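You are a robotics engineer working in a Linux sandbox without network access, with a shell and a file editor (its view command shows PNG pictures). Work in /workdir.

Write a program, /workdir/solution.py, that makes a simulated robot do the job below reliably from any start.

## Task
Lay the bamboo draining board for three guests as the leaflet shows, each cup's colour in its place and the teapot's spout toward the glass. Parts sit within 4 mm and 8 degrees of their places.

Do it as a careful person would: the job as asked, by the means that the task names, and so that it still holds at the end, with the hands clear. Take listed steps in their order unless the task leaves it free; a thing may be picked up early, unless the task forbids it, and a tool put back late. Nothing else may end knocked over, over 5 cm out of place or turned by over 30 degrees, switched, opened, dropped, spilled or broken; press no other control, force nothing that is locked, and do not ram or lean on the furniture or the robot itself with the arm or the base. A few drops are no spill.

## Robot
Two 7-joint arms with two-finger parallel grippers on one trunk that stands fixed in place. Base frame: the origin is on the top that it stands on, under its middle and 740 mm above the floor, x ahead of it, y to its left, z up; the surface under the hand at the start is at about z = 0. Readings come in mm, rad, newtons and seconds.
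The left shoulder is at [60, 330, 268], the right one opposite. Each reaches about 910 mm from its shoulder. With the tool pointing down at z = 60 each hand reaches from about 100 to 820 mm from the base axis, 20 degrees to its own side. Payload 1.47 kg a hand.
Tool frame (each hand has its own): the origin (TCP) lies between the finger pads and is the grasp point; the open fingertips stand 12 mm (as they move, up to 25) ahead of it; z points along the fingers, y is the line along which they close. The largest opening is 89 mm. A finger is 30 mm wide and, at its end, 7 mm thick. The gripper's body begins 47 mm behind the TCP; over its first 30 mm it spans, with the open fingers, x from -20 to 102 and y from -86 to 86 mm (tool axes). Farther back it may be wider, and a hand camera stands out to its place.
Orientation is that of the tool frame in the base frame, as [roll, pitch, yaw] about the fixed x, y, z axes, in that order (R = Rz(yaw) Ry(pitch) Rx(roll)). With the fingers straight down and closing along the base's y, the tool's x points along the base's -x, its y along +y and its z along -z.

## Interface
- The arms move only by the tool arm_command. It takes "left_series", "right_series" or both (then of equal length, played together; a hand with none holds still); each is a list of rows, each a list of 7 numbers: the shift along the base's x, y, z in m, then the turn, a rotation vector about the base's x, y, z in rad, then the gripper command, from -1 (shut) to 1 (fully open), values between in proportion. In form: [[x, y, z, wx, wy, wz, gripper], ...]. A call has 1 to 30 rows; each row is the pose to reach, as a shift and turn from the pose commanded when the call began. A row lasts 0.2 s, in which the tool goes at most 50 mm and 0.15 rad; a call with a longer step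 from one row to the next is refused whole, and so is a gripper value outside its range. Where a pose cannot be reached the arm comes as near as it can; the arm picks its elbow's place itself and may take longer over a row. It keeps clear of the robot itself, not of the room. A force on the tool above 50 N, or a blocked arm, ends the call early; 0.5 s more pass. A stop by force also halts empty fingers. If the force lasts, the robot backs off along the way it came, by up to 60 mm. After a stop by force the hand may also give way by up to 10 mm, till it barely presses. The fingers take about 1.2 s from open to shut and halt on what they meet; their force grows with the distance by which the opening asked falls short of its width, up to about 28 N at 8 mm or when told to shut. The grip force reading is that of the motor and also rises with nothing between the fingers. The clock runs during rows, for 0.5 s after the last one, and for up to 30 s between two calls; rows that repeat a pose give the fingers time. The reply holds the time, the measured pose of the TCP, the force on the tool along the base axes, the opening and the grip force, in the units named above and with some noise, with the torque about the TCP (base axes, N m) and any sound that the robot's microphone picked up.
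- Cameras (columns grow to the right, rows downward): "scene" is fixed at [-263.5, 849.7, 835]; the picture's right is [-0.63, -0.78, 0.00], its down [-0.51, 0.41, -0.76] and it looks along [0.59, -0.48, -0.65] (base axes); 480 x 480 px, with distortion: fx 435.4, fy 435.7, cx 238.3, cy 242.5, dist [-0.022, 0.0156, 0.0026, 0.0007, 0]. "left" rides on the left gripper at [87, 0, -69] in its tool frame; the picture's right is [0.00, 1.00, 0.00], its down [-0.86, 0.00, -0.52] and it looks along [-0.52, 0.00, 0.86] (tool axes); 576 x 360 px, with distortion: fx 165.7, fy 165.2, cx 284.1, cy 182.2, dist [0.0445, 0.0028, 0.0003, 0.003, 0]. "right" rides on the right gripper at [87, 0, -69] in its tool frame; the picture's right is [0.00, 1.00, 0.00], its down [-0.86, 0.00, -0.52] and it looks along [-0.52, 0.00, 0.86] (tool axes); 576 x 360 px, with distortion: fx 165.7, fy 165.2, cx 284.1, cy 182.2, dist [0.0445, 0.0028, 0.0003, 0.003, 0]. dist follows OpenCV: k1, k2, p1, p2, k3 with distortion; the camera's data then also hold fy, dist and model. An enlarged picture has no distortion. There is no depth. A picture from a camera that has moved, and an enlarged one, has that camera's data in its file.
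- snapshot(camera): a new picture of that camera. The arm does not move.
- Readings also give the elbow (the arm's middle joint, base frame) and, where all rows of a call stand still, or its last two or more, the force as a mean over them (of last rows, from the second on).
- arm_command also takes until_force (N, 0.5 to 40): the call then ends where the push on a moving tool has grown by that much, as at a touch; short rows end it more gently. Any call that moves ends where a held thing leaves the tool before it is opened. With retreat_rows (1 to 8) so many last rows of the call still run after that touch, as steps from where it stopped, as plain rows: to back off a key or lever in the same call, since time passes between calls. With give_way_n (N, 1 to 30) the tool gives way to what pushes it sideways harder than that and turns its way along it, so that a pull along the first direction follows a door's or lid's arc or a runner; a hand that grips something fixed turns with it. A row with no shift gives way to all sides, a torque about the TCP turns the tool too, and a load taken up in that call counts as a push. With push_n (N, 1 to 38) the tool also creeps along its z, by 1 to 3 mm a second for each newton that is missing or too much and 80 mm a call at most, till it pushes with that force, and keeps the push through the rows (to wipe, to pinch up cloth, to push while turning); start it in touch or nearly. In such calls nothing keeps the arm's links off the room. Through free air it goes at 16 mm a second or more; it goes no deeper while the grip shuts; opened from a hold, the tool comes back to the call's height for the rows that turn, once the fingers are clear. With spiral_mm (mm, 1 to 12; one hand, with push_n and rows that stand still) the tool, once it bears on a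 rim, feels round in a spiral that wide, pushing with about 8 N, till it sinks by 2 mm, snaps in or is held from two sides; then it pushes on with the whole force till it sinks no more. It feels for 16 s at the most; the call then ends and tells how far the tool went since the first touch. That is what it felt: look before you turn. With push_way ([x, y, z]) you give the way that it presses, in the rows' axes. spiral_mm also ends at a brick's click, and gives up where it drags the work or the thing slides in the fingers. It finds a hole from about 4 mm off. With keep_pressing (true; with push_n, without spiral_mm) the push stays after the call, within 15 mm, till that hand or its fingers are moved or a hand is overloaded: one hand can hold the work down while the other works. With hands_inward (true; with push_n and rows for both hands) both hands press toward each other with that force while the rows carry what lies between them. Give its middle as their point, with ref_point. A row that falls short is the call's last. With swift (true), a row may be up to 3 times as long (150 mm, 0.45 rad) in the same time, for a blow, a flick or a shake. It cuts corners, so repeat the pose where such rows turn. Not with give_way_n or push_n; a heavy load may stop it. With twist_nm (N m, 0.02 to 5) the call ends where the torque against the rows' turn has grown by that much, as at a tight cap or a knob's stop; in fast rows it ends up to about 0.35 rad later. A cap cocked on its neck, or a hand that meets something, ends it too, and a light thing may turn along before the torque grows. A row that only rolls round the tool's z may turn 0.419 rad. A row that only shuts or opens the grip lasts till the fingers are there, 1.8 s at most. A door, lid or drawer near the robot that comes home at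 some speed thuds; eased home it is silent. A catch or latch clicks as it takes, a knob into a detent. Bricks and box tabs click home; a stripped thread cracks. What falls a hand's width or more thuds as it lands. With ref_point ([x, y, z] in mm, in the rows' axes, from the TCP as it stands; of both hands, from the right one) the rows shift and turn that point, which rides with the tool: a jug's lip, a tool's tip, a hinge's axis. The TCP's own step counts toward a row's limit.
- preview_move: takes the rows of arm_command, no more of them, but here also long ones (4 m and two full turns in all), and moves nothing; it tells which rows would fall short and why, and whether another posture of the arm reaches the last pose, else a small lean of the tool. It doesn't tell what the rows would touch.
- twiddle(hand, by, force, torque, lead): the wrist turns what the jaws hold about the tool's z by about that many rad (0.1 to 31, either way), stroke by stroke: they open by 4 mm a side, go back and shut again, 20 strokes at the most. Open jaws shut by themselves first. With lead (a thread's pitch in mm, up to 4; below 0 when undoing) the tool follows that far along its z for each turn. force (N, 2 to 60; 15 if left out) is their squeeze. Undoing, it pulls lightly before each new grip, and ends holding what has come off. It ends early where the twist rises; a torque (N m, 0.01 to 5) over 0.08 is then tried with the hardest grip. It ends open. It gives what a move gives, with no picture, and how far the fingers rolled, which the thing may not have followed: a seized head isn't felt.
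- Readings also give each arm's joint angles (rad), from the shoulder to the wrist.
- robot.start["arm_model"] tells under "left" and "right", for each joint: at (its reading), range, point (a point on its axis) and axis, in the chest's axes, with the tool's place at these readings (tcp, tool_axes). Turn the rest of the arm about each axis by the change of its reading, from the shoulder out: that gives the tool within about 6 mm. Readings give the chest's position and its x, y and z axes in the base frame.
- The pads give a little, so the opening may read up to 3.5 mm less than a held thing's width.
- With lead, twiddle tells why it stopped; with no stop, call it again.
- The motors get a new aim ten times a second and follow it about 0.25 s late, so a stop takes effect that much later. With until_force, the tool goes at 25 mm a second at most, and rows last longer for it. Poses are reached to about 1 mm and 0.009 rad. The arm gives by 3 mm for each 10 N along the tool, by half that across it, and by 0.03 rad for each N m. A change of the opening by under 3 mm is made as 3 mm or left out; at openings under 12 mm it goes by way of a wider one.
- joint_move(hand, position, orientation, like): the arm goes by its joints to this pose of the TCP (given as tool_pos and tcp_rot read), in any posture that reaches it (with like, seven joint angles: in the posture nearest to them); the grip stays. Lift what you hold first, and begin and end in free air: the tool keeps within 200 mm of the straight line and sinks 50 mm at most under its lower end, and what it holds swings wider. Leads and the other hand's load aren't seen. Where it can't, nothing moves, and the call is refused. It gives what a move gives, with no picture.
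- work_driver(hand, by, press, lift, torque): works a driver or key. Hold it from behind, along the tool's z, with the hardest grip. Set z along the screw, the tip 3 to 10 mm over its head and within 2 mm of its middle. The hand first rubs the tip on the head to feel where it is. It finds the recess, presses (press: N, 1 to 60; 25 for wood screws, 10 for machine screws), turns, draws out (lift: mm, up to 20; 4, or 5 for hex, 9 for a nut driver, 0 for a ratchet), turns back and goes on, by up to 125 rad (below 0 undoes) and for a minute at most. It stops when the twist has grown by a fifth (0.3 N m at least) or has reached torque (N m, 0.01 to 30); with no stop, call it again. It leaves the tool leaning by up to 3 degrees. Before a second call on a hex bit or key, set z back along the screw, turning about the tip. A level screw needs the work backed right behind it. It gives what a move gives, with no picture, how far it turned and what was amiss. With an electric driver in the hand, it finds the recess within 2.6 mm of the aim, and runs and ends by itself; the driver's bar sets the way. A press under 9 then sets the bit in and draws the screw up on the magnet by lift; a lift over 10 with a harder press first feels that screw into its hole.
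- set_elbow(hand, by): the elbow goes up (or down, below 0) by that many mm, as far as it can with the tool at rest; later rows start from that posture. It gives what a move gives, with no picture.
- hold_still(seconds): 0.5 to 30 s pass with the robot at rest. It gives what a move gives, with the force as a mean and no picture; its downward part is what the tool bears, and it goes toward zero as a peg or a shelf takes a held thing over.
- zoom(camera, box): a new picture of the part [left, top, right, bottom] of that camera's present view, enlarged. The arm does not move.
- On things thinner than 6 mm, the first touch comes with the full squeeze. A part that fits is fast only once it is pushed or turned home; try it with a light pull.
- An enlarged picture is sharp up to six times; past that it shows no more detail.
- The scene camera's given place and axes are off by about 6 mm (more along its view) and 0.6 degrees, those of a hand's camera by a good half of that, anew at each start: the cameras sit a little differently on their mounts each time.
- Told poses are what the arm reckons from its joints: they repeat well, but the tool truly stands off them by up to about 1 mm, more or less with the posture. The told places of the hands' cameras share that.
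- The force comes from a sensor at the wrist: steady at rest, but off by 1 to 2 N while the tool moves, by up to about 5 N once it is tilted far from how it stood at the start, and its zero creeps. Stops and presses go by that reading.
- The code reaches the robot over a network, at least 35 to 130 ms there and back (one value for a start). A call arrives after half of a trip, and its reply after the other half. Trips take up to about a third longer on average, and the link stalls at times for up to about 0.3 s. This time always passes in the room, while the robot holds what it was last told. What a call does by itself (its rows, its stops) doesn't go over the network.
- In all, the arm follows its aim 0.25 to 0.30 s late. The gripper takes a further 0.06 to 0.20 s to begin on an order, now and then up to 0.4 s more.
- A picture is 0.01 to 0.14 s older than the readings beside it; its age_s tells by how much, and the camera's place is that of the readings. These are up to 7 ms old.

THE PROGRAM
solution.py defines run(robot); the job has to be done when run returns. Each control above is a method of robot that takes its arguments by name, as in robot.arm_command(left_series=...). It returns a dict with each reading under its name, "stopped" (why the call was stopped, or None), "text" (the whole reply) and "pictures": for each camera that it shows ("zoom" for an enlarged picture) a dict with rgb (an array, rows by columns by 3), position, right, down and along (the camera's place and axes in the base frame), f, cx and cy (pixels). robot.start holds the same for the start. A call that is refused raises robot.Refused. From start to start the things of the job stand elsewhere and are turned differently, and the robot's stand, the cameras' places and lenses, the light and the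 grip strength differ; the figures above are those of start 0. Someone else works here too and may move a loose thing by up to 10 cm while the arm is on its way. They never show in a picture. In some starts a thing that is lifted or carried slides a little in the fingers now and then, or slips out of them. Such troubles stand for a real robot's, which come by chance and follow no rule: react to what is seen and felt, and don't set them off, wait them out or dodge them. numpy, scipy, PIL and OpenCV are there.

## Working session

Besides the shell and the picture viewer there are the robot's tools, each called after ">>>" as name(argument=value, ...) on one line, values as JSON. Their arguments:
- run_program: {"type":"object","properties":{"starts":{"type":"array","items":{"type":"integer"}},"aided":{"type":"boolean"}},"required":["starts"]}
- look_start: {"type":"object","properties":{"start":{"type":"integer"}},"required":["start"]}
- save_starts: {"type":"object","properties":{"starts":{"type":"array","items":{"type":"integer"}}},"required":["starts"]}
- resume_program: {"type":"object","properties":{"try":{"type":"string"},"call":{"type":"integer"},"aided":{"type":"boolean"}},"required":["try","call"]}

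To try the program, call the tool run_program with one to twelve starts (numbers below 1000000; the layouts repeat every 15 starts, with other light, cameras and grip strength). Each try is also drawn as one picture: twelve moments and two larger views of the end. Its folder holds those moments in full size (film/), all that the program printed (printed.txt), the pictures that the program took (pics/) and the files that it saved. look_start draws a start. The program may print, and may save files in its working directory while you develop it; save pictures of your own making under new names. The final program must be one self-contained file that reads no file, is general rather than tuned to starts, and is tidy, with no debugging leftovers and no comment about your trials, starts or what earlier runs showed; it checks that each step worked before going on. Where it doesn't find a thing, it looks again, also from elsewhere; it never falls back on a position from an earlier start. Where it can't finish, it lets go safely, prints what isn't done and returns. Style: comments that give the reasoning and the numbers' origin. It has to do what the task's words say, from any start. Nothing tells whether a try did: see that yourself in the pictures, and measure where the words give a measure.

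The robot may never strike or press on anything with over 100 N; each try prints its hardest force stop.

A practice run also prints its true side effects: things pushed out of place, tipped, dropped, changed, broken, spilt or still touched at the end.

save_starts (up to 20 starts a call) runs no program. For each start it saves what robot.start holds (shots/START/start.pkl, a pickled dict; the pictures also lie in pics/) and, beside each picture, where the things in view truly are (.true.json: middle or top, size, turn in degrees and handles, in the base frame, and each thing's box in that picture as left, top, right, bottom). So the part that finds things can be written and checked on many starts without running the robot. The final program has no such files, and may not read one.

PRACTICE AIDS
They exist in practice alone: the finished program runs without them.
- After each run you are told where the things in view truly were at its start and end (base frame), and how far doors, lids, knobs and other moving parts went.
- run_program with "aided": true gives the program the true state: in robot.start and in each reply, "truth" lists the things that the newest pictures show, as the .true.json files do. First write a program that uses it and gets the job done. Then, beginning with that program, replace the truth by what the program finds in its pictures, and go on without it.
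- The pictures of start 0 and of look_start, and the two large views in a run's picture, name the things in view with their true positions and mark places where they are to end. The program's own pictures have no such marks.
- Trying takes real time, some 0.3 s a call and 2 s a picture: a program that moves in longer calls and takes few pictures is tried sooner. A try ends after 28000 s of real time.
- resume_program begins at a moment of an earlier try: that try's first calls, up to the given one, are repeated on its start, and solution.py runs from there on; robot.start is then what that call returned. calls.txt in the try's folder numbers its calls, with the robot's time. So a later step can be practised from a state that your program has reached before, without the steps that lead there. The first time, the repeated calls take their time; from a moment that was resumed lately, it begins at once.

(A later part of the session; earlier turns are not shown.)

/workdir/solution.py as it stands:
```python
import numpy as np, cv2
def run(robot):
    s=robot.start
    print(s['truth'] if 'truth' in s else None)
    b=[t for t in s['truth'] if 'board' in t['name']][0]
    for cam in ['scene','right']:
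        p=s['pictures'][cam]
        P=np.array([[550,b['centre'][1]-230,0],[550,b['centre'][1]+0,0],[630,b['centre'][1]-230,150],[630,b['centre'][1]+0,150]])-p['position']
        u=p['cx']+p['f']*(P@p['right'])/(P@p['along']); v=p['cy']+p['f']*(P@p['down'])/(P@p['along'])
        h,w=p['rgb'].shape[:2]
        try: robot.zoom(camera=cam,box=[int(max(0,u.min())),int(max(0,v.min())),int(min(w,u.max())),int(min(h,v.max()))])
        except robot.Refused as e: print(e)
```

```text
[{'name': 'bamboo draining board', 'centre': [320.0, 10.0, 18.0], 'size': [360.0, 220.0, 35.0], 'yaw': -90.0, 'tilt': 0, 'foot_top_z': [0.0, 35.0]}, {'name': 'oblong coaster', 'centre': [167.0, 297.0, 9.0], 'size': [100.0, 52.0, 17.0], 'yaw': 104.0, 'tilt': 0, 'foot_top_z': [0.0, 17.0]}, {'name': 'green aroma cup', 'centre': [105.0, -80.0, 25.0], 'size': [33.0, 33.0, 50.0], 'yaw': -114.0, 'tilt': 0, 'foot_top_z': [0.0, 50.0]}, {'name': 'green tasting cup', 'centre': [168.0, -247.0, 16.0], 'size': [49.0, 49.0, 31.0], 'yaw': -80.0, 'tilt': 0, 'foot_top_z': [0.0, 31.0]}, {'name': 'oblong coaster', 'centre': [345.0, 250.0, 9.0], 'size': [100.0, 52.0, 17.0], 'yaw': 178.0, 'tilt': 0, 'foot_top_z': [0.0, 17.0]}, {'name': 'white aroma cup', 'centre': [377.0, -230.0, 25.0], 'size': [33.0, 33.0, 50.0], 'yaw': 111.0, 'tilt': 0, 'foot_top_z': [0.0, 50.0]}, {'name': 'white tasting cup', 'centre': [434.0, -298.0, 16.0], 'size': [49.0, 49.0, 31.0], 'yaw': -171.0, 'tilt': 0, 'foot_top_z': [0.0, 31.0]}, {'name': 'oblong coaster', 'centre': [500.0, 299.0, 9.0], 'size': [100.0, 52.0, 17.0], 'yaw': 31.0, 'tilt': 0, 'foot_top_z': [0.0, 17.0]}, {'name': 'blue aroma cup', 'centre': [486.0, -217.0, 25.0], 'size': [33.0, 33.0, 50.0], 'yaw': 154.0, 'tilt': 0, 'foot_top_z': [0.0, 50.0]}, {'name': 'blue tasting cup', 'centre':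 [251.0, -306.0, 16.0], 'size': [49.0, 49.0, 31.0], 'yaw': -128.0, 'tilt': 0, 'foot_top_z': [0.0, 31.0]}, {'name': 'stone pot rest', 'centre': [339.0, 334.0, 9.0], 'size': [58.0, 58.0, 18.0], 'yaw': -92.0, 'tilt': 0, 'foot_top_z': [0.0, 18.0]}, {'name': 'small clay teapot', 'centre': [519.0, 430.0, 25.0], 'size': [111.0, 58.0, 50.0], 'yaw': -78.0, 'tilt': 0, 'foot_top_z': [0.0, 50.0]}, {'name': 'small clay lid', 'centre': [355.0, 445.0, 15.0], 'size': [42.0, 42.0, 29.0], 'yaw': 59.0, 'tilt': 0, 'foot_top_z': [0.0, 29.0]}, {'name': 'glass sharing cup', 'centre': [224.0, -397.0, 33.0], 'size': [58.0, 58.0, 66.0], 'yaw': -18.0, 'tilt': 0, 'foot_top_z': [0.0, 66.0]}, {'name': 'steel leaf sieve', 'centre': [373.0, -453.0, 13.0], 'size': [59.0, 59.0, 26.0], 'yaw': 8.0, 'tilt': 0, 'foot_top_z': [0.0, 26.0]}, {'name': 'black leaf jar', 'centre': [355.0, -347.0, 37.0], 'size': [52.0, 52.0, 73.0], 'yaw': 72.0, 'tilt': 0, 'foot_top_z': [0.0, 73.0]}]

start 28: the program ran to its end; ended at 0 s after 2 calls; force stops 0; side effects: none; picture: runs/004_start28/film.png
truly, at the start (base frame, mm): bamboo draining board middle [294.0, 96.0, 18.0], turned -83.0 degrees; oblong coaster middle [186.0, 392.0, 9.0], turned -41.0 degrees; green aroma cup middle [495.0, -50.0, 25.0], turned 140.0 degrees; green tasting cup middle [300.0, -470.0, 16.0], turned 31.0 degrees; oblong coaster middle [483.0, 161.0, 9.0], turned -97.0 degrees; white aroma cup middle [318.0, -258.0, 25.0], turned 8.0 degrees; white tasting cup middle [443.0, -168.0, 16.0], turned -112.0 degrees; oblong coaster middle [522.0, 343.0, 9.0], turned 108.0 degrees; blue aroma cup middle [236.0, -200.0, 25.0], turned -38.0 degrees; blue tasting cup middle [603.0, -211.0, 16.0], turned 51.0 degrees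; stone pot rest middle [333.0, 399.0, 9.0], turned -165.0 degrees; small clay teapot middle [364.0, 515.0, 25.0], turned -112.0 degrees; small clay lid middle [480.0, 522.0, 15.0], turned 19.0 degrees; glass sharing cup middle [274.0, -367.0, 33.0], turned -139.0 degrees; steel leaf sieve middle [511.0, -342.0, 13.0], turned 142.0 degrees; black leaf jar middle [51.0, -92.0, 37.0], turned 152.0 degrees
truly, at the end (base frame, mm): bamboo draining board middle [294.0, 96.0, 18.0], turned -83.0 degrees; oblong coaster middle [186.0, 392.0, 9.0], turned -41.0 degrees; green aroma cup middle [495.0, -50.0, 25.0], turned 140.0 degrees; green tasting cup middle [300.0, -470.0, 16.0], turned 31.0 degrees; oblong coaster middle [483.0, 161.0, 9.0], turned -97.0 degrees; white aroma cup middle [318.0, -258.0, 25.0], turned 8.0 degrees; white tasting cup middle [443.0, -168.0, 16.0], turned -112.0 degrees; oblong coaster middle [522.0, 343.0, 9.0], turned 108.0 degrees; blue aroma cup middle [236.0, -200.0, 25.0], turned -38.0 degrees; blue tasting cup middle [603.0, -211.0, 16.0], turned 51.0 degrees; stone pot rest middle [333.0, 399.0, 9.0], turned -165.0 degrees; small clay teapot middle [364.0, 515.0, 25.0], turned -112.0 degrees; small clay lid middle [480.0, 522.0, 15.0], turned 19.0 degrees; glass sharing cup middle [274.0, -367.0, 33.0], turned -139.0 degrees; steel leaf sieve middle [511.0, -342.0, 13.0], turned 142.0 degrees; black leaf jar middle [51.0, -92.0, 37.0], turned 152.0 degrees
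[{'name': 'bamboo draining board', 'centre': [294.0, 96.0, 18.0], 'size': [360.0, 220.0, 35.0], 'yaw': -83.0, 'tilt': 0, 'foot_top_z': [0.0, 35.0]}, {'name': 'oblong coaster', 'centre': [186.0, 392.0, 9.0], 'size': [100.0, 52.0, 17.0], 'yaw': -41.0, 'tilt': 0, 'foot_top_z': [0.0, 17.0]}, {'name': 'green aroma cup', 'centre': [495.0, -50.0, 25.0], 'size': [33.0, 33.0, 50.0], 'yaw': 140.0, 'tilt': 0, 'foot_top_z': [0.0, 50.0]}, {'name': 'green tasting cup', 'centre': [300.0, -470.0, 16.0], 'size': [49.0, 49.0, 31.0], 'yaw': 31.0, 'tilt': 0, 'foot_top_z': [0.0, 31.0]}, {'name': 'oblong coaster', 'centre': [483.0, 161.0, 9.0], 'size': [100.0, 52.0, 17.0], 'yaw': -97.0, 'tilt': 0, 'foot_top_z': [0.0, 17.0]}, {'name': 'white aroma cup', 'centre': [318.0, -258.0, 25.0], 'size': [33.0, 33.0, 50.0], 'yaw': 8.0, 'tilt': 0, 'foot_top_z': [0.0, 50.0]}, {'name': 'white tasting cup', 'centre': [443.0, -168.0, 16.0], 'size': [49.0, 49.0, 31.0], 'yaw': -112.0, 'tilt': 0, 'foot_top_z': [0.0, 31.0]}, {'name': 'oblong coaster', 'centre': [522.0, 343.0, 9.0], 'size': [100.0, 52.0, 17.0], 'yaw': 108.0, 'tilt': 0, 'foot_top_z': [0.0, 17.0]}, {'name': 'blue aroma cup', 'centre': [236.0, -200.0, 25.0], 'size': [33.0, 33.0, 50.0], 'yaw': -38.0, 'tilt': 0, 'foot_top_z': [0.0, 50.0]}, {'name': 'blue tasting cup', 'centre': [603.0, -211.0, 16.0], 'size': [49.0, 49.0, 31.0], 'yaw': 51.0, 'tilt': 0, 'foot_top_z': [0.0, 31.0]}, {'name': 'stone pot rest', 'centre': [333.0, 399.0, 9.0], 'size': [58.0, 58.0, 18.0], 'yaw': -165.0, 'tilt': 0, 'foot_top_z': [0.0, 18.0]}, {'name': 'small clay teapot', 'centre': [364.0, 515.0, 25.0], 'size': [111.0, 58.0, 50.0], 'yaw': -112.0, 'tilt': 0, 'foot_top_z': [0.0, 50.0]}, {'name': 'small clay lid', 'centre': [480.0, 522.0, 15.0], 'size': [42.0, 42.0, 29.0], 'yaw': 19.0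, 'tilt': 0, 'foot_top_z': [0.0, 29.0]}, {'name': 'glass sharing cup', 'centre': [274.0, -367.0, 33.0], 'size': [58.0, 58.0, 66.0], 'yaw': -139.0, 'tilt': 0, 'foot_top_z': [0.0, 66.0]}, {'name': 'steel leaf sieve', 'centre': [511.0, -342.0, 13.0], 'size': [59.0, 59.0, 26.0], 'yaw': 142.0, 'tilt': 0, 'foot_top_z': [0.0, 26.0]}, {'name': 'black leaf jar', 'centre': [51.0, -92.0, 37.0], 'size': [52.0, 52.0, 73.0], 'yaw': 152.0, 'tilt': 0, 'foot_top_z': [0.0, 73.0]}]

start 29: the program ran to its end; ended at 0 s after 2 calls; force stops 0; side effects: none; picture: runs/004_start29/film.png
truly, at the start (base frame, mm): bamboo draining board middle [320.0, 160.0, 18.0], turned -90.0 degrees; oblong coaster middle [103.0, 132.0, 9.0], turned -121.0 degrees; green aroma cup middle [401.0, -217.0, 25.0], turned -175.0 degrees; green tasting cup middle [576.0, -292.0, 16.0], turned 120.0 degrees; oblong coaster middle [179.0, 453.0, 9.0], turned -61.0 degrees; white aroma cup middle [489.0, 72.0, 25.0], turned -9.0 degrees; white tasting cup middle [520.0, -112.0, 16.0], turned 90.0 degrees; oblong coaster middle [412.0, 599.0, 9.0], turned 75.0 degrees; blue aroma cup middle [361.0, -88.0, 25.0], turned -83.0 degrees; blue tasting cup middle [487.0, -322.0, 16.0], turned -78.0 degrees; stone pot rest middle [403.0, 412.0, 9.0], turned 48.0 degrees; small clay teapot middle [276.0, 639.0, 25.0], turned -95.0 degrees; small clay lid middle [517.0, 453.0, 15.0], turned 3.0 degrees; glass sharing cup middle [176.0, -285.0, 33.0], turned 103.0 degrees; steel leaf sieve middle [120.0, -30.0, 13.0], turned 97.0 degrees; black leaf jar middle [439.0, -101.0, 37.0], turned -108.0 degrees
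truly, at the end (base frame, mm): bamboo draining board middle [320.0, 160.0, 18.0], turned -90.0 degrees; oblong coaster middle [103.0, 132.0, 9.0], turned -121.0 degrees; green aroma cup middle [401.0, -217.0, 25.0], turned -175.0 degrees; green tasting cup middle [576.0, -292.0, 16.0], turned 120.0 degrees; oblong coaster middle [179.0, 453.0, 9.0], turned -61.0 degrees; white aroma cup middle [489.0, 72.0, 25.0], turned -9.0 degrees; white tasting cup middle [520.0, -112.0, 16.0], turned 90.0 degrees; oblong coaster middle [412.0, 599.0, 9.0], turned 75.0 degrees; blue aroma cup middle [361.0, -88.0, 25.0], turned -83.0 degrees; blue tasting cup middle [487.0, -322.0, 16.0], turned -78.0 degrees; stone pot rest middle [403.0, 412.0, 9.0], turned 48.0 degrees; small clay teapot middle [276.0, 639.0, 25.0], turned -95.0 degrees; small clay lid middle [517.0, 453.0, 15.0], turned 3.0 degrees; glass sharing cup middle [176.0, -285.0, 33.0], turned 103.0 degrees; steel leaf sieve middle [120.0, -30.0, 13.0], turned 97.0 degrees; black leaf jar middle [439.0, -101.0, 37.0], turned -108.0 degrees
[{'name': 'bamboo draining board', 'centre': [320.0, 160.0, 18.0], 'size': [360.0, 220.0, 35.0], 'yaw': -90.0, 'tilt': 0, 'foot_top_z': [0.0, 35.0]}, {'name': 'oblong coaster', 'centre': [103.0, 132.0, 9.0], 'size': [100.0, 52.0, 17.0], 'yaw': -121.0, 'tilt': 0, 'foot_top_z': [0.0, 17.0]}, {'name': 'green aroma cup', 'centre': [401.0, -217.0, 25.0], 'size': [33.0, 33.0, 50.0], 'yaw': -175.0, 'tilt': 0, 'foot_top_z': [0.0, 50.0]}, {'name': 'green tasting cup', 'centre': [576.0, -292.0, 16.0], 'size': [49.0, 49.0, 31.0], 'yaw': 120.0, 'tilt': 0, 'foot_top_z': [0.0, 31.0]}, {'name': 'oblong coaster', 'centre': [179.0, 453.0, 9.0], 'size': [100.0, 52.0, 17.0], 'yaw': -61.0, 'tilt': 0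, 'foot_top_z': [0.0, 17.0]}, {'name': 'white aroma cup', 'centre': [489.0, 72.0, 25.0], 'size': [33.0, 33.0, 50.0], 'yaw': -9.0, 'tilt': 0, 'foot_top_z': [0.0, 50.0]}, {'name': 'white tasting cup', 'centre': [520.0, -112.0, 16.0], 'size': [49.0, 49.0, 31.0], 'yaw': 90.0, 'tilt': 0, 'foot_top_z': [0.0, 31.0]}, {'name': 'oblong coaster', 'centre': [412.0, 599.0, 9.0], 'size': [100.0, 52.0, 17.0], 'yaw': 75.0, 'tilt': 0, 'foot_top_z': [0.0, 17.0]}, {'name': 'blue aroma cup', 'centre': [361.0, -88.0, 25.0], 'size': [33.0, 33.0, 50.0], 'yaw': -83.0, 'tilt': 0, 'foot_top_z': [0.0, 50.0]}, {'name': 'blue tasting cup', 'centre': [487.0, -322.0, 16.0], 'size': [49.0, 49.0, 31.0], 'yaw': -78.0, 'tilt': 0, 'foot_top_z': [0.0, 31.0]}, {'name': 'stone pot rest', 'centre': [403.0, 412.0, 9.0], 'size': [58.0, 58.0, 18.0], 'yaw': 48.0, 'tilt': 0, 'foot_top_z': [0.0, 18.0]}, {'name': 'small clay teapot', 'centre': [276.0, 639.0, 25.0], 'size': [111.0, 58.0, 50.0], 'yaw': -95.0, 'tilt': 0, 'foot_top_z': [0.0, 50.0]}, {'name': 'small clay lid', 'centre': [517.0, 453.0, 15.0], 'size': [42.0, 42.0, 29.0], 'yaw': 3.0, 'tilt': 0, 'foot_top_z': [0.0, 29.0]}, {'name': 'glass sharing cup', 'centre': [176.0, -285.0, 33.0], 'size': [58.0, 58.0, 66.0], 'yaw': 103.0, 'tilt': 0, 'foot_top_z': [0.0, 66.0]}, {'name': 'steel leaf sieve', 'centre': [120.0, -30.0, 13.0], 'size': [59.0, 59.0, 26.0], 'yaw': 97.0, 'tilt': 0, 'foot_top_z': [0.0, 26.0]}, {'name': 'black leaf jar', 'centre': [439.0, -101.0, 37.0], 'size': [52.0, 52.0, 73.0], 'yaw': -108.0, 'tilt': 0, 'foot_top_z': [0.0, 73.0]}]
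```

```bash
cd /workdir; ls runs
```

```text
002_start1
003_start9
004_start15
004_start17
004_start18
004_start19
004_start21
004_start23
004_start24
004_start25
004_start28
004_start29
```

```bash
cd /workdir; cat > mont.py <<'E'
import sys
from PIL import Image, ImageDraw
def mont(files,out,cols=4,w=400,label=True):
    ims=[]
    for f in files:
        im=Image.open(f).convert('RGB') if isinstance(f,str) else Image.fromarray(f)
        im=im.resize((w,int(im.height*w/im.width)),Image.LANCZOS)
        if label and isinstance(f,str): ImageDraw.Draw(im).text((3,3),f[-32:],fill=(255,255,0))
        ims.append(im)
    h=max(i.height for i in ims); rows=(len(ims)+cols-1)//cols
    W=Image.new('RGB',(cols*w,rows*h))
    for k,i in enumerate(ims): W.paste(i,((k%cols)*w,(k//cols)*h))
    W.save(out)
if __name__=='__main__':
    mont(sys.argv[4:],sys.argv[1],int(sys.argv[2]),int(sys.argv[3]))
E
python3 mont.py pics/a.png 5 320 runs/004_*/pics/00[12]_zoom.png
```

```text
(no output)
```

View /workdir/pics/a.png

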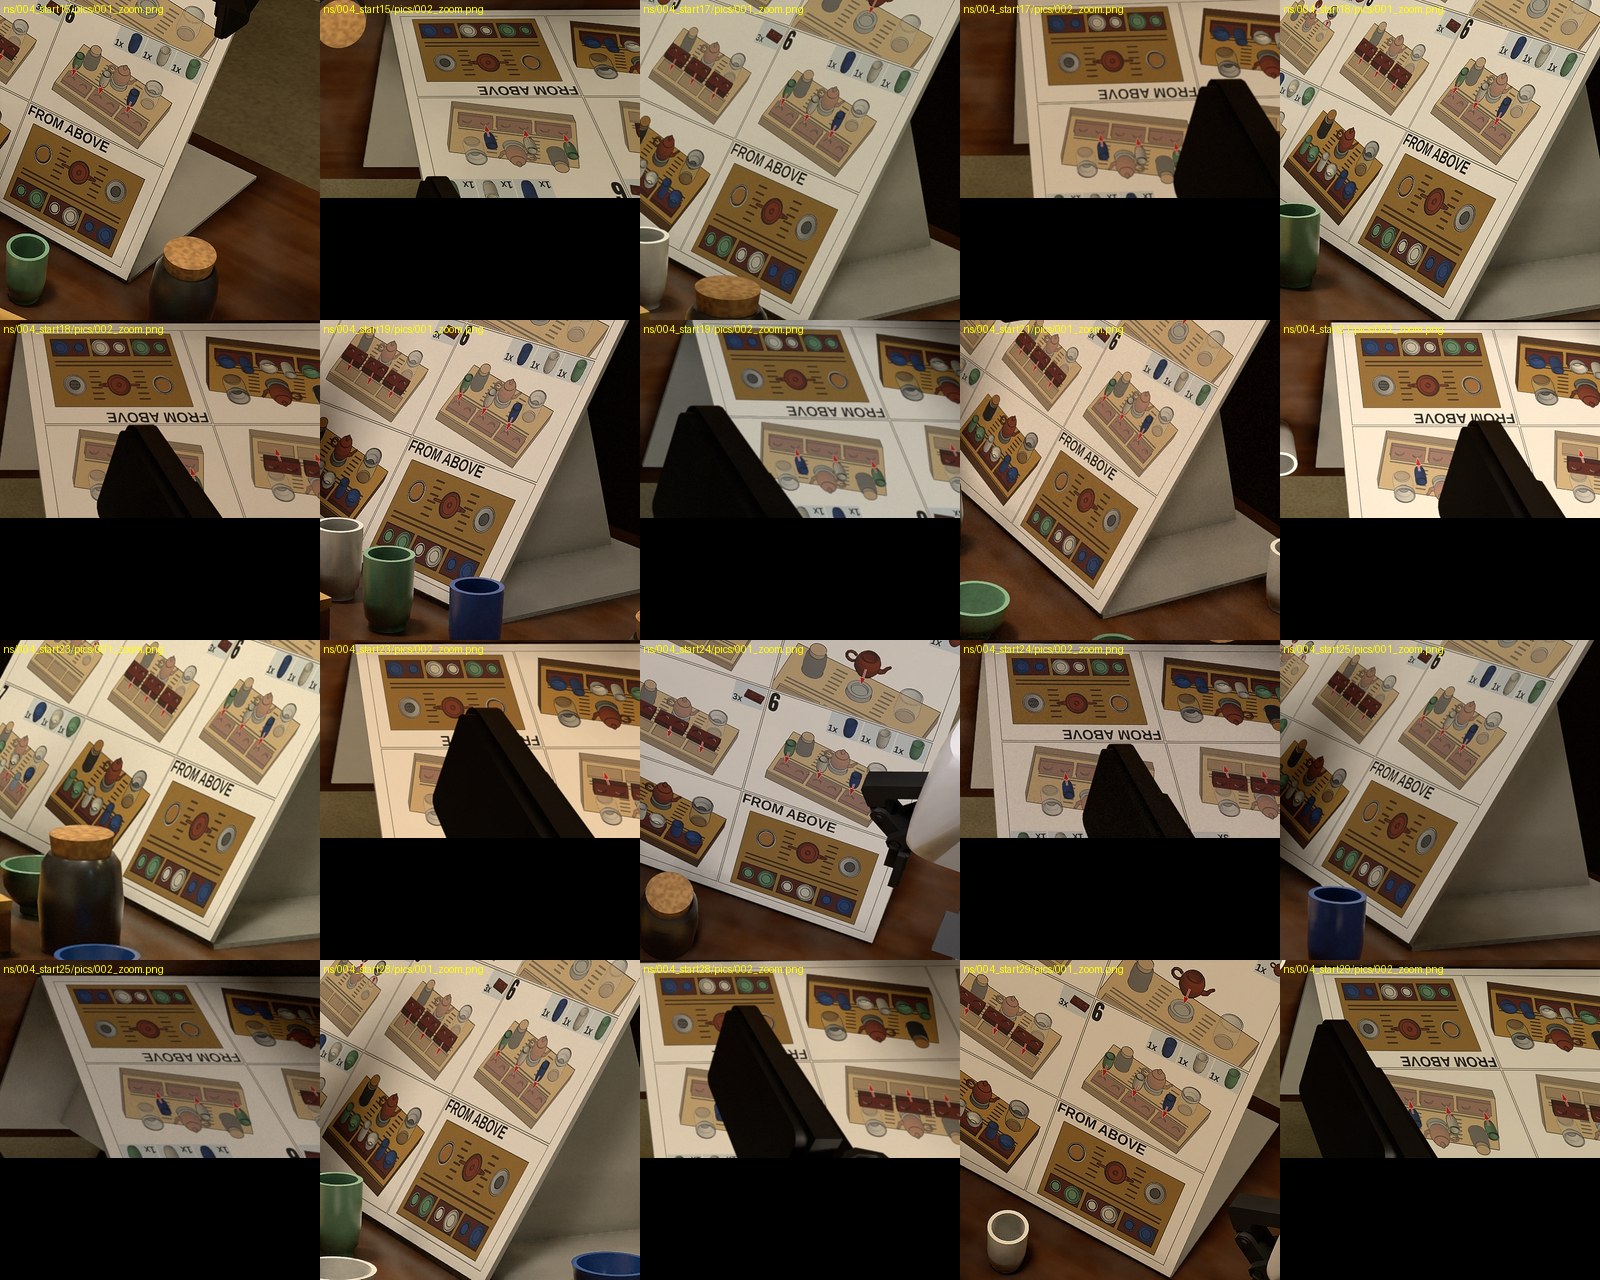

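```bash
cd /workdir; mkdir -p dev; cat > dev/x_base.py <<'E'
import numpy as np, cv2, pickle, time
from scipy.spatial.transform import Rotation as Rot
LOG=open('log.txt','w')
def log(*a):
    print(*a,file=LOG); LOG.flush()
def down(psi):
    # psi: heading of the camera's view (tool -x) in the base frame
    c,s=np.cos(psi),np.sin(psi)
    return np.array([[-c,-s,0],[-s,c,0],[0,0,-1.]])
class Arm:
    def __init__(s,robot,side):
        s.robot,s.side=robot,side; s.grip=1.0; s.take(robot.start)
    def take(s,r):
        s.r=r; s.p=np.array(r[s.side+'_tool_pos']); s.R=Rot.from_euler('xyz',r[s.side+'_tcp_rot']).as_matrix()
        s.q=np.array(r[s.side+'_joint angles']); s.w=r[s.side+'_grip_width']; s.f=np.array(r[s.side+'_wrist_force'])
    def go(s,p,R=None,grip=None,step=40,**kw):
        p=np.array(p,float); R=s.R if R is None else R
        if grip is not None: s.grip=grip
        d=p-s.p; w=Rot.from_matrix(R@s.R.T).as_rotvec()
        n=int(max(1,np.ceil(np.linalg.norm(d)/step),np.ceil(np.linalg.norm(w)/0.14)))
        n=min(n,30)
        rows=[[*(d*k/n/1000),*(w*k/n),s.grip] for k in range(1,n+1)]
        t=time.time()
        r=s.robot.arm_command(**{s.side+'_series':[[float(x) for x in row] for row in rows]},**kw); s.take(r)
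        log('go',s.side,np.round(p,1),'err',np.round(s.p-p,1),np.round(Rot.from_matrix(s.R@R.T).as_rotvec(),3),'q',s.q,'f',s.f,'w',s.w,'t',r['time_s'],r['stopped'],list(r['pictures']),'real %.1f'%(time.time()-t))
        return r
    def jm(s,p,R,like=None):
        t=time.time()
        kw={} if like is None else {'like':[float(x) for x in like]}
        r=s.robot.joint_move(hand=s.side,position=[float(x) for x in p],orientation=[float(x) for x in Rot.from_matrix(R).as_euler('xyz')],**kw); s.take(r)
        log('jm',s.side,np.round(p,1),'err',np.round(s.p-p,1),np.round(Rot.from_matrix(s.R@R.T).as_rotvec(),3),'q',s.q,'t',r['time_s'],r['stopped'],'real %.1f'%(time.time()-t))
        return r
    def cam(s):
        return s.p+s.R@np.array([87,0,-69.]), s.R@np.array([[0,1,0],[-0.856,0,-0.517],[-0.517,0,0.856]]).T
    def zoom(s,P,rad):
        c,M=s.cam(); X=M.T@(np.array(P)-c); x,y=X[:2]/X[2]; r2=x*x+y*y; k=1+0.0445*r2
        u=284+165.7*x*k; v=182+165.7*y*k; h=max(30,165.7*rad/X[2])
        box=[max(0,u-h*1.6),max(0,v-h),min(576,u+1.6*h),min(360,v+h)]
        t=time.time()
        r=s.robot.zoom(camera=s.side,box=[int(round(b)) for b in box]); log('zoom',np.round(box),r['text'],'real %.1f'%(time.time()-t))
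        return r['pictures']['zoom']
E
cat > dev/x1.py <<'E'
def run(robot):
    T=robot.start['truth']; A={k:Arm(robot,k) for k in ('left','right')}
    def find(n): return [t for t in T if n in t['name']]
    first=True
    for side,names in (('left',['lid','teapot','coaster','rest']),('right',['glass','white tasting','sieve','white aroma','jar'])):
        a=A[side]
        for n in names:
            t=find(n)[-1]; c=np.array(t['centre'])
            for psi,dist,h in ((0.35 if side=='left' else -0.2,None,125),(0.35 if side=='left' else -0.2,'far',110)):
                if n=='jar': psi=1.3
                R=down(psi); fw=np.array([np.cos(psi),np.sin(psi),0])
                back=-60 if dist is None else 110
                if n=='jar' and dist is None: back=-20
                p=c-fw*back; p[2]=h
                r=a.go(p,R)
                if first: log(r['text']); first=False
                a.zoom(c,t['size'][0]*0.62); log(n,c)
        if side=='left':
            a.go([300,560,300],down(0.9))
    a=A['right']; b=find('board')[0]; c=np.array(b['centre'])
    a.go([330,100,250],down(0.3))
    for y in (40,160,280):
        r=a.go([330,y,160],down(0.3 if y<100 else 0.0)); 
        a.zoom([260,y,35],70); a.zoom([365,y,35],60)
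E
cat dev/x_base.py dev/x1.py > solution.py
```

```text
(no output)
```

>>> run_program(starts=[9], aided=true)

```text
start 9: the program ran to its end; ended at 41 s after 47 calls; force stops 0; side effects: none; picture: runs/005_start9/film.png
truly, at the start (base frame, mm): bamboo draining board middle [320.0, 160.0, 18.0], turned -90.0 degrees; oblong coaster middle [154.0, 467.0, 9.0], turned -94.0 degrees; green aroma cup middle [105.0, -13.0, 25.0], turned 22.0 degrees; green tasting cup middle [162.0, -116.0, 16.0], turned -67.0 degrees; oblong coaster middle [262.0, 581.0, 9.0], turned -89.0 degrees; white aroma cup middle [268.0, -59.0, 25.0], turned -18.0 degrees; white tasting cup middle [378.0, -132.0, 16.0], turned 13.0 degrees; oblong coaster middle [354.0, 463.0, 9.0], turned -100.0 degrees; blue aroma cup middle [231.0, -251.0, 25.0], turned -144.0 degrees; blue tasting cup middle [367.0, -374.0, 16.0], turned 110.0 degrees; stone pot rest middle [253.0, 398.0, 9.0], turned -180.0 degrees; small clay teapot middle [506.0, 581.0, 25.0], turned -87.0 degrees; small clay lid middle [524.0, 410.0, 15.0], turned 95.0 degrees; glass sharing cup middle [530.0, -144.0, 33.0], turned -176.0 degrees; steel leaf sieve middle [283.0, -155.0, 13.0], turned 87.0 degrees; black leaf jar middle [491.0, 116.0, 37.0], turned 99.0 degrees
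truly, at the end (base frame, mm): bamboo draining board middle [320.0, 160.0, 18.0], turned -90.0 degrees; oblong coaster middle [154.0, 467.0, 9.0], turned -94.0 degrees; green aroma cup middle [105.0, -13.0, 25.0], turned 22.0 degrees; green tasting cup middle [162.0, -116.0, 16.0], turned -67.0 degrees; oblong coaster middle [262.0, 581.0, 9.0], turned -89.0 degrees; white aroma cup middle [268.0, -59.0, 25.0], turned -18.0 degrees; white tasting cup middle [378.0, -132.0, 16.0], turned 13.0 degrees; oblong coaster middle [354.0, 463.0, 9.0], turned -100.0 degrees; blue aroma cup middle [231.0, -251.0, 25.0], turned -144.0 degrees; blue tasting cup middle [367.0, -374.0, 16.0], turned 110.0 degrees; stone pot rest middle [253.0, 398.0, 9.0], turned -180.0 degrees; small clay teapot middle [506.0, 581.0, 25.0], turned -87.0 degrees; small clay lid middle [524.0, 410.0, 15.0], turned 95.0 degrees; glass sharing cup middle [530.0, -144.0, 33.0], turned -176.0 degrees; steel leaf sieve middle [283.0, -155.0, 13.0], turned 87.0 degrees; black leaf jar middle [491.0, 116.0, 37.0], turned 99.0 degrees
```

```bash
cd /workdir; d=$(ls -d runs/* | tail -1); ls $d $d/pics | head -30; cut -c1-260 $d/log.txt
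```

```text
runs/005_start9:
calls.txt
film
film.png
log.txt
pics
printed.txt
solution.py

runs/005_start9/pics:
000_left.json
000_left.png
000_right.json
000_right.png
000_scene.json
000_scene.png
002_zoom.json
002_zoom.png
004_zoom.json
004_zoom.png
007_zoom.json
007_zoom.png
009_zoom.json
009_zoom.png
011_zoom.json
011_zoom.png
013_zoom.json
013_zoom.png
016_zoom.json
016_zoom.png
go left [580.4 430.6 125. ] err [-0.1 -1.1  0.3] [-0.001 -0.002  0.001] q [ 1.843 -0.972 -1.707  1.873 -1.019  1.29  -2.337] f [-0.6 -0.3  0.4] w 88.8 t 1.6 None [] real 0.7
time_s: 1.6
left_tool_pos: [580.3, 429.5, 125.3]
left_tcp_rot: [-3.14, 0.002, -2.791]
left_wrist_force: [-0.6, -0.3, 0.4]
left_ft_torque: [0.04, -0.09, 0.0]
left_grip_width: 88.8
left_grip_force: 0.1
left_joint angles: [1.843, -0.972, -1.707, 1.873, -1.019, 1.29, -2.337]
left_elbow: [176.0, 553.0, 426.9]
right_tool_pos: [446.0, -122.9, 278.9]
right_tcp_rot: [3.142, 0.0, 3.142]
right_wrist_force: [-0.1, 0.0, 0.0]
right_ft_torque: [0.01, -0.01, 0.0]
right_grip_width: 88.8
right_grip_force: 0.1
right_joint angles: [0.738, -0.138, -0.232, 2.039, -0.033, 1.236, -2.621]
right_elbow: [75.8, -331.9, 565.0]
left joints allow a turn about the tool's z of: [0.698, -5.934]
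chest position: [-0.1, -0.0, 268.0]
chest axes: [[1.0, 0.0, 0.0], [0.0, 1.0, 0.0], [0.0, 0.0, 1.0]]
zoom [237.  83. 333. 143.] 6.04 times; it has an f, cx and cy of its own real 0.6
lid [524. 410.  15.]
go left [420.7 372.3 110. ] err [ 0.2  1.4 -0.5] [ 0.002 -0.001  0.001] q [ 1.333 -0.946 -1.374  2.503 -1.033  1.187 -2.142] f [-0.3  0.2 -0.2] w 88.8 t 3.5 None [] real 0.8
zoom [235. 209. 331. 269.] 6.03 times; it has an f, cx and cy of its own real 0.5
lid [524. 410.  15.]
go left [562.4 601.6 125. ] err [ 0.1 -0.2  0.3] [-0.006  0.005 -0.   ] q [ 1.681 -1.054 -1.749  1.672 -1.056  1.372 -2.683] f [-0.3 -0.1 -0.4] w 88.8 t 5.5 None [] real 1.0
zoom [170.  44. 399. 186.] 2.57 times; it has an f, cx and cy of its own real 0.7
teapot [506. 581.  25.]
go left [402.7 543.3 110. ] err [-0.1 -0.7  0.1] [ 0.005 -0.003 -0.001] q [ 1.051 -0.997 -1.459  2.365 -1.084  1.241 -2.566] f [-0.7  0.2 -0.1] w 88.8 t 7.2 None [] real 0.7
zoom [206. 196. 362. 294.] 3.73 times; it has an f, cx and cy of its own real 0.5
teapot [506. 581.  25.]
go left [410.4 483.6 125. ] err [-0.8  0.  -0.5] [0.006 0.    0.001] q [ 1.096 -0.956 -1.372  2.426 -1.018  1.237 -2.442] f [-0.1  0.1 -0.5] w 88.8 t 8.2 None [] real 0.5
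zoom [188.  53. 379. 172.] 3.06 times; it has an f, cx and cy of its own real 0.4
coaster [354. 463.   9.]
go left [250.7 425.3 110. ] err [ 0.4  0.4 -0.2] [-0.003 -0.002 -0.002] q [ 0.447 -1.319 -1.011  2.971 -0.977  1.408 -2.494] f [-0.2  0.  -0.3] w 88.8 t 9.9 None [] real 0.7
zoom [218. 194. 351. 278.] 4.32 times; it has an f, cx and cy of its own real 0.4
coaster [354. 463.   9.]
go left [309.4 418.6 125. ] err [0.8 0.2 0.5] [-0.006  0.005 -0.001] q [ 0.737 -1.119 -1.065  2.793 -0.946  1.309 -2.374] f [-0.1  0.2 -0.1] w 88.8 t 11.0 None [] real 0.4
zoom [229.  77. 339. 146.] 5.27 times; it has an f, cx and cy of its own real 0.7
rest [253. 398.   9.]
go left [149.7 360.3 110. ] err [77.2 27.9  7.7] [ 0.003 -0.002  0.007] q [ 0.405 -1.463 -0.845  3.074 -0.845  1.506 -2.431] f [-0.4  0.1 -0.3] w 88.8 t 12.2 None [] real 0.6
zoom [236. 157. 332. 217.] 5.96 times; it has an f, cx and cy of its own real 0.5
rest [253. 398.   9.]
go left [300. 560. 300.] err [ 0.4  0.  -0.1] [-0.002  0.001 -0.004] q [ 0.586 -0.997 -0.86   2.241 -0.693  1.665 -2.299] f [-0.5 -0.3 -0.2] w 88.8 t 14.4 None [] real 0.9
go right [ 588.8 -155.9  125. ] err [ 0.5 -0.1  0.7] [-0.002 -0.002 -0.003] q [ 0.571  0.412 -0.286  1.822  0.14   0.929 -2.714] f [0.2 0.2 0. ] w 88.8 t 16.2 None [] real 0.8
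zoom [221.  76. 347. 154.] 4.61 times; it has an f, cx and cy of its own real 0.7
glass [ 530. -144.   33.]
go right [ 422.2 -122.1  110. ] err [-1.3  0.1 -0.8] [0.002 0.004 0.007] q [ 0.724  0.01  -0.202  2.405  0.007  0.728 -2.431] f [-0.2  0.1 -0.4] w 88.8 t 17.9 None [] real 0.8
zoom [235. 222. 331. 282.] 6.04 times; it has an f, cx and cy of its own real 0.5
glass [ 530. -144.   33.]
go right [ 436.8 -143.9  125. ] err [ 0.5 -1.1  0.3] [ 0.001 -0.002 -0.005] q [ 0.688 -0.016 -0.232  2.379 -0.003  0.775 -2.48 ] f [-0.1  0.4 -0.2] w 88.8 t 18.7 None [] real 0.4
zoom [236.  81. 333. 142.] 5.97 times; it has an f, cx and cy of its own real 0.5
white tasting [ 378. -132.   16.]
go right [ 270.2 -110.1  110. ] err [ 0.5  0.5 -0.5] [-0.004 -0.    -0.005] q [ 0.88  -0.37  -0.075  2.78  -0.045  0.731 -2.094] f [-0.1  0.  -0.2] w 88.8 t 20.5 None [] real 0.8
zoom [236. 210. 332. 270.] 6.03 times; it has an f, cx and cy of its own real 0.5
white tasting [ 378. -132.   16.]
go right [ 341.8 -166.9  125. ] err [-0.3 -0.2  0.5] [0.001 0.004 0.006] q [ 0.763 -0.34  -0.246  2.693 -0.112  0.784 -2.337] f [0.  0.2 0. ] w 88.8 t 21.8 None [] real 0.7
zoom [227.  77. 342. 149.] 5.04 times; it has an f, cx and cy of its own real 0.7
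sieve [ 283. -155.   13.]
go right [ 175.2 -133.1  110. ] err [ 0.2 -0.3 -0.3] [ 0.005 -0.005 -0.005] q [ 0.995 -0.749  0.059  3.021  0.049  0.862 -1.932] f [0.2 0.  0.1] w 88.8 t 23.6 None [] real 0.8
zoom [236. 208. 332. 268.] 6.03 times; it has an f, cx and cy of its own real 0.5
sieve [ 283. -155.   13.]
go right [326.8 -70.9 125. ] err [0.8 1.  0. ] [-0.006  0.001  0.004] q [ 0.869 -0.161 -0.096  2.536 -0.028  0.77  -2.152] f [-0.3  0.5  0.2] w 88.8 t 25.2 None [] real 0.7
zoom [236.  84. 332. 144.] 6.03 times; it has an f, cx and cy of its own real 0.5
white aroma [268. -59.  25.]
go right [160.2 -37.1 110. ] err [-1.3 -0.3  0. ] [ 0.002  0.002 -0.003] q [ 1.075 -0.361  0.18   2.77   0.098  0.73  -1.768] f [ 0.1 -0.2 -0.1] w 88.8 t 27.1 None [] real 0.9
zoom [236. 216. 332. 276.] 6.03 times; it has an f, cx and cy of its own real 0.7
white aroma [268. -59.  25.]
go right [496.3 135.3 125. ] err [-2.   1.3  0.7] [0.    0.001 0.002] q [ 0.07   1.389  1.63   1.302 -1.41   1.676 -3.056] f [ 0.1  0.  -0.1] w 88.8 t 31.0 None [] real 1.8
zoom [231. 126. 332. 189.] 5.69 times; it has an f, cx and cy of its own real 0.7
jar [491. 116.  37.]
go right [461.6  10.  110. ] err [ 2.4 -0.3 -0.3] [0.    0.002 0.001] q [-0.408  1.428  1.698  1.861 -1.396  1.649 -2.972] f [ 0.   0.  -0.1] w 88.8 t 33.3 None [] real 1.0
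zoom [238. 223. 334. 283.] 6.04 times; it has an f, cx and cy of its own real 0.7
jar [491. 116.  37.]
go right [330. 100. 250.] err [ 0.3 -0.1  0.1] [-0.002  0.001 -0.003] q [-0.133  1.119  1.834  1.749 -1.073  1.726 -1.723] f [0.4 0.3 0.1] w 88.8 t 35.8 None [] real 1.0
go right [330.  40. 160.] err [-0.8 -0.2 -0.3] [-0.002 -0.     0.001] q [-0.375  1.264  1.792  2.091 -1.196  1.604 -1.686] f [0. 0. 0.] w 88.8 t 36.9 None [] real 0.5
zoom [199.  38. 409. 170.] 2.80 times; it has an f, cx and cy of its own real 0.5
zoom [207. 141. 346. 228.] 4.12 times; it has an f, cx and cy of its own real 0.5
go right [330. 160. 160.] err [ 0.7 -0.8  0.5] [ 0.002 -0.005 -0.001] q [ 0.044  1.189  1.614  1.688 -1.192  1.567 -1.403] f [ 0.  -0.1  0. ] w 88.8 t 39.2 None [] real 1.0
zoom [178.  32. 391. 165.] 2.76 times; it has an f, cx and cy of its own real 0.7
zoom [215. 141. 354. 227.] 4.17 times; it has an f, cx and cy of its own real 0.4
go right [330. 280. 160.] err [-1.  -0.1 -0.2] [-0.003 -0.     0.002] q [ 0.562  1.229  1.436  1.049 -1.21   1.63  -1.546] f [-0.2  0.2 -0.3] w 88.8 t 40.9 None [] real 0.8
zoom [179.  35. 390. 167.] 2.78 times; it has an f, cx and cy of its own real 0.5
zoom [215. 142. 354. 229.] 4.12 times; it has an f, cx and cy of its own real 0.5
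```

```bash
cd /workdir; python3 mont.py pics/a.png 3 576 $(ls runs/005_start9/pics/*zoom.png | head -12);  python3 mont.py pics/b.png 3 576 $(ls runs/005_start9/pics/*zoom.png | tail -12)
```

```text
(no output)
```

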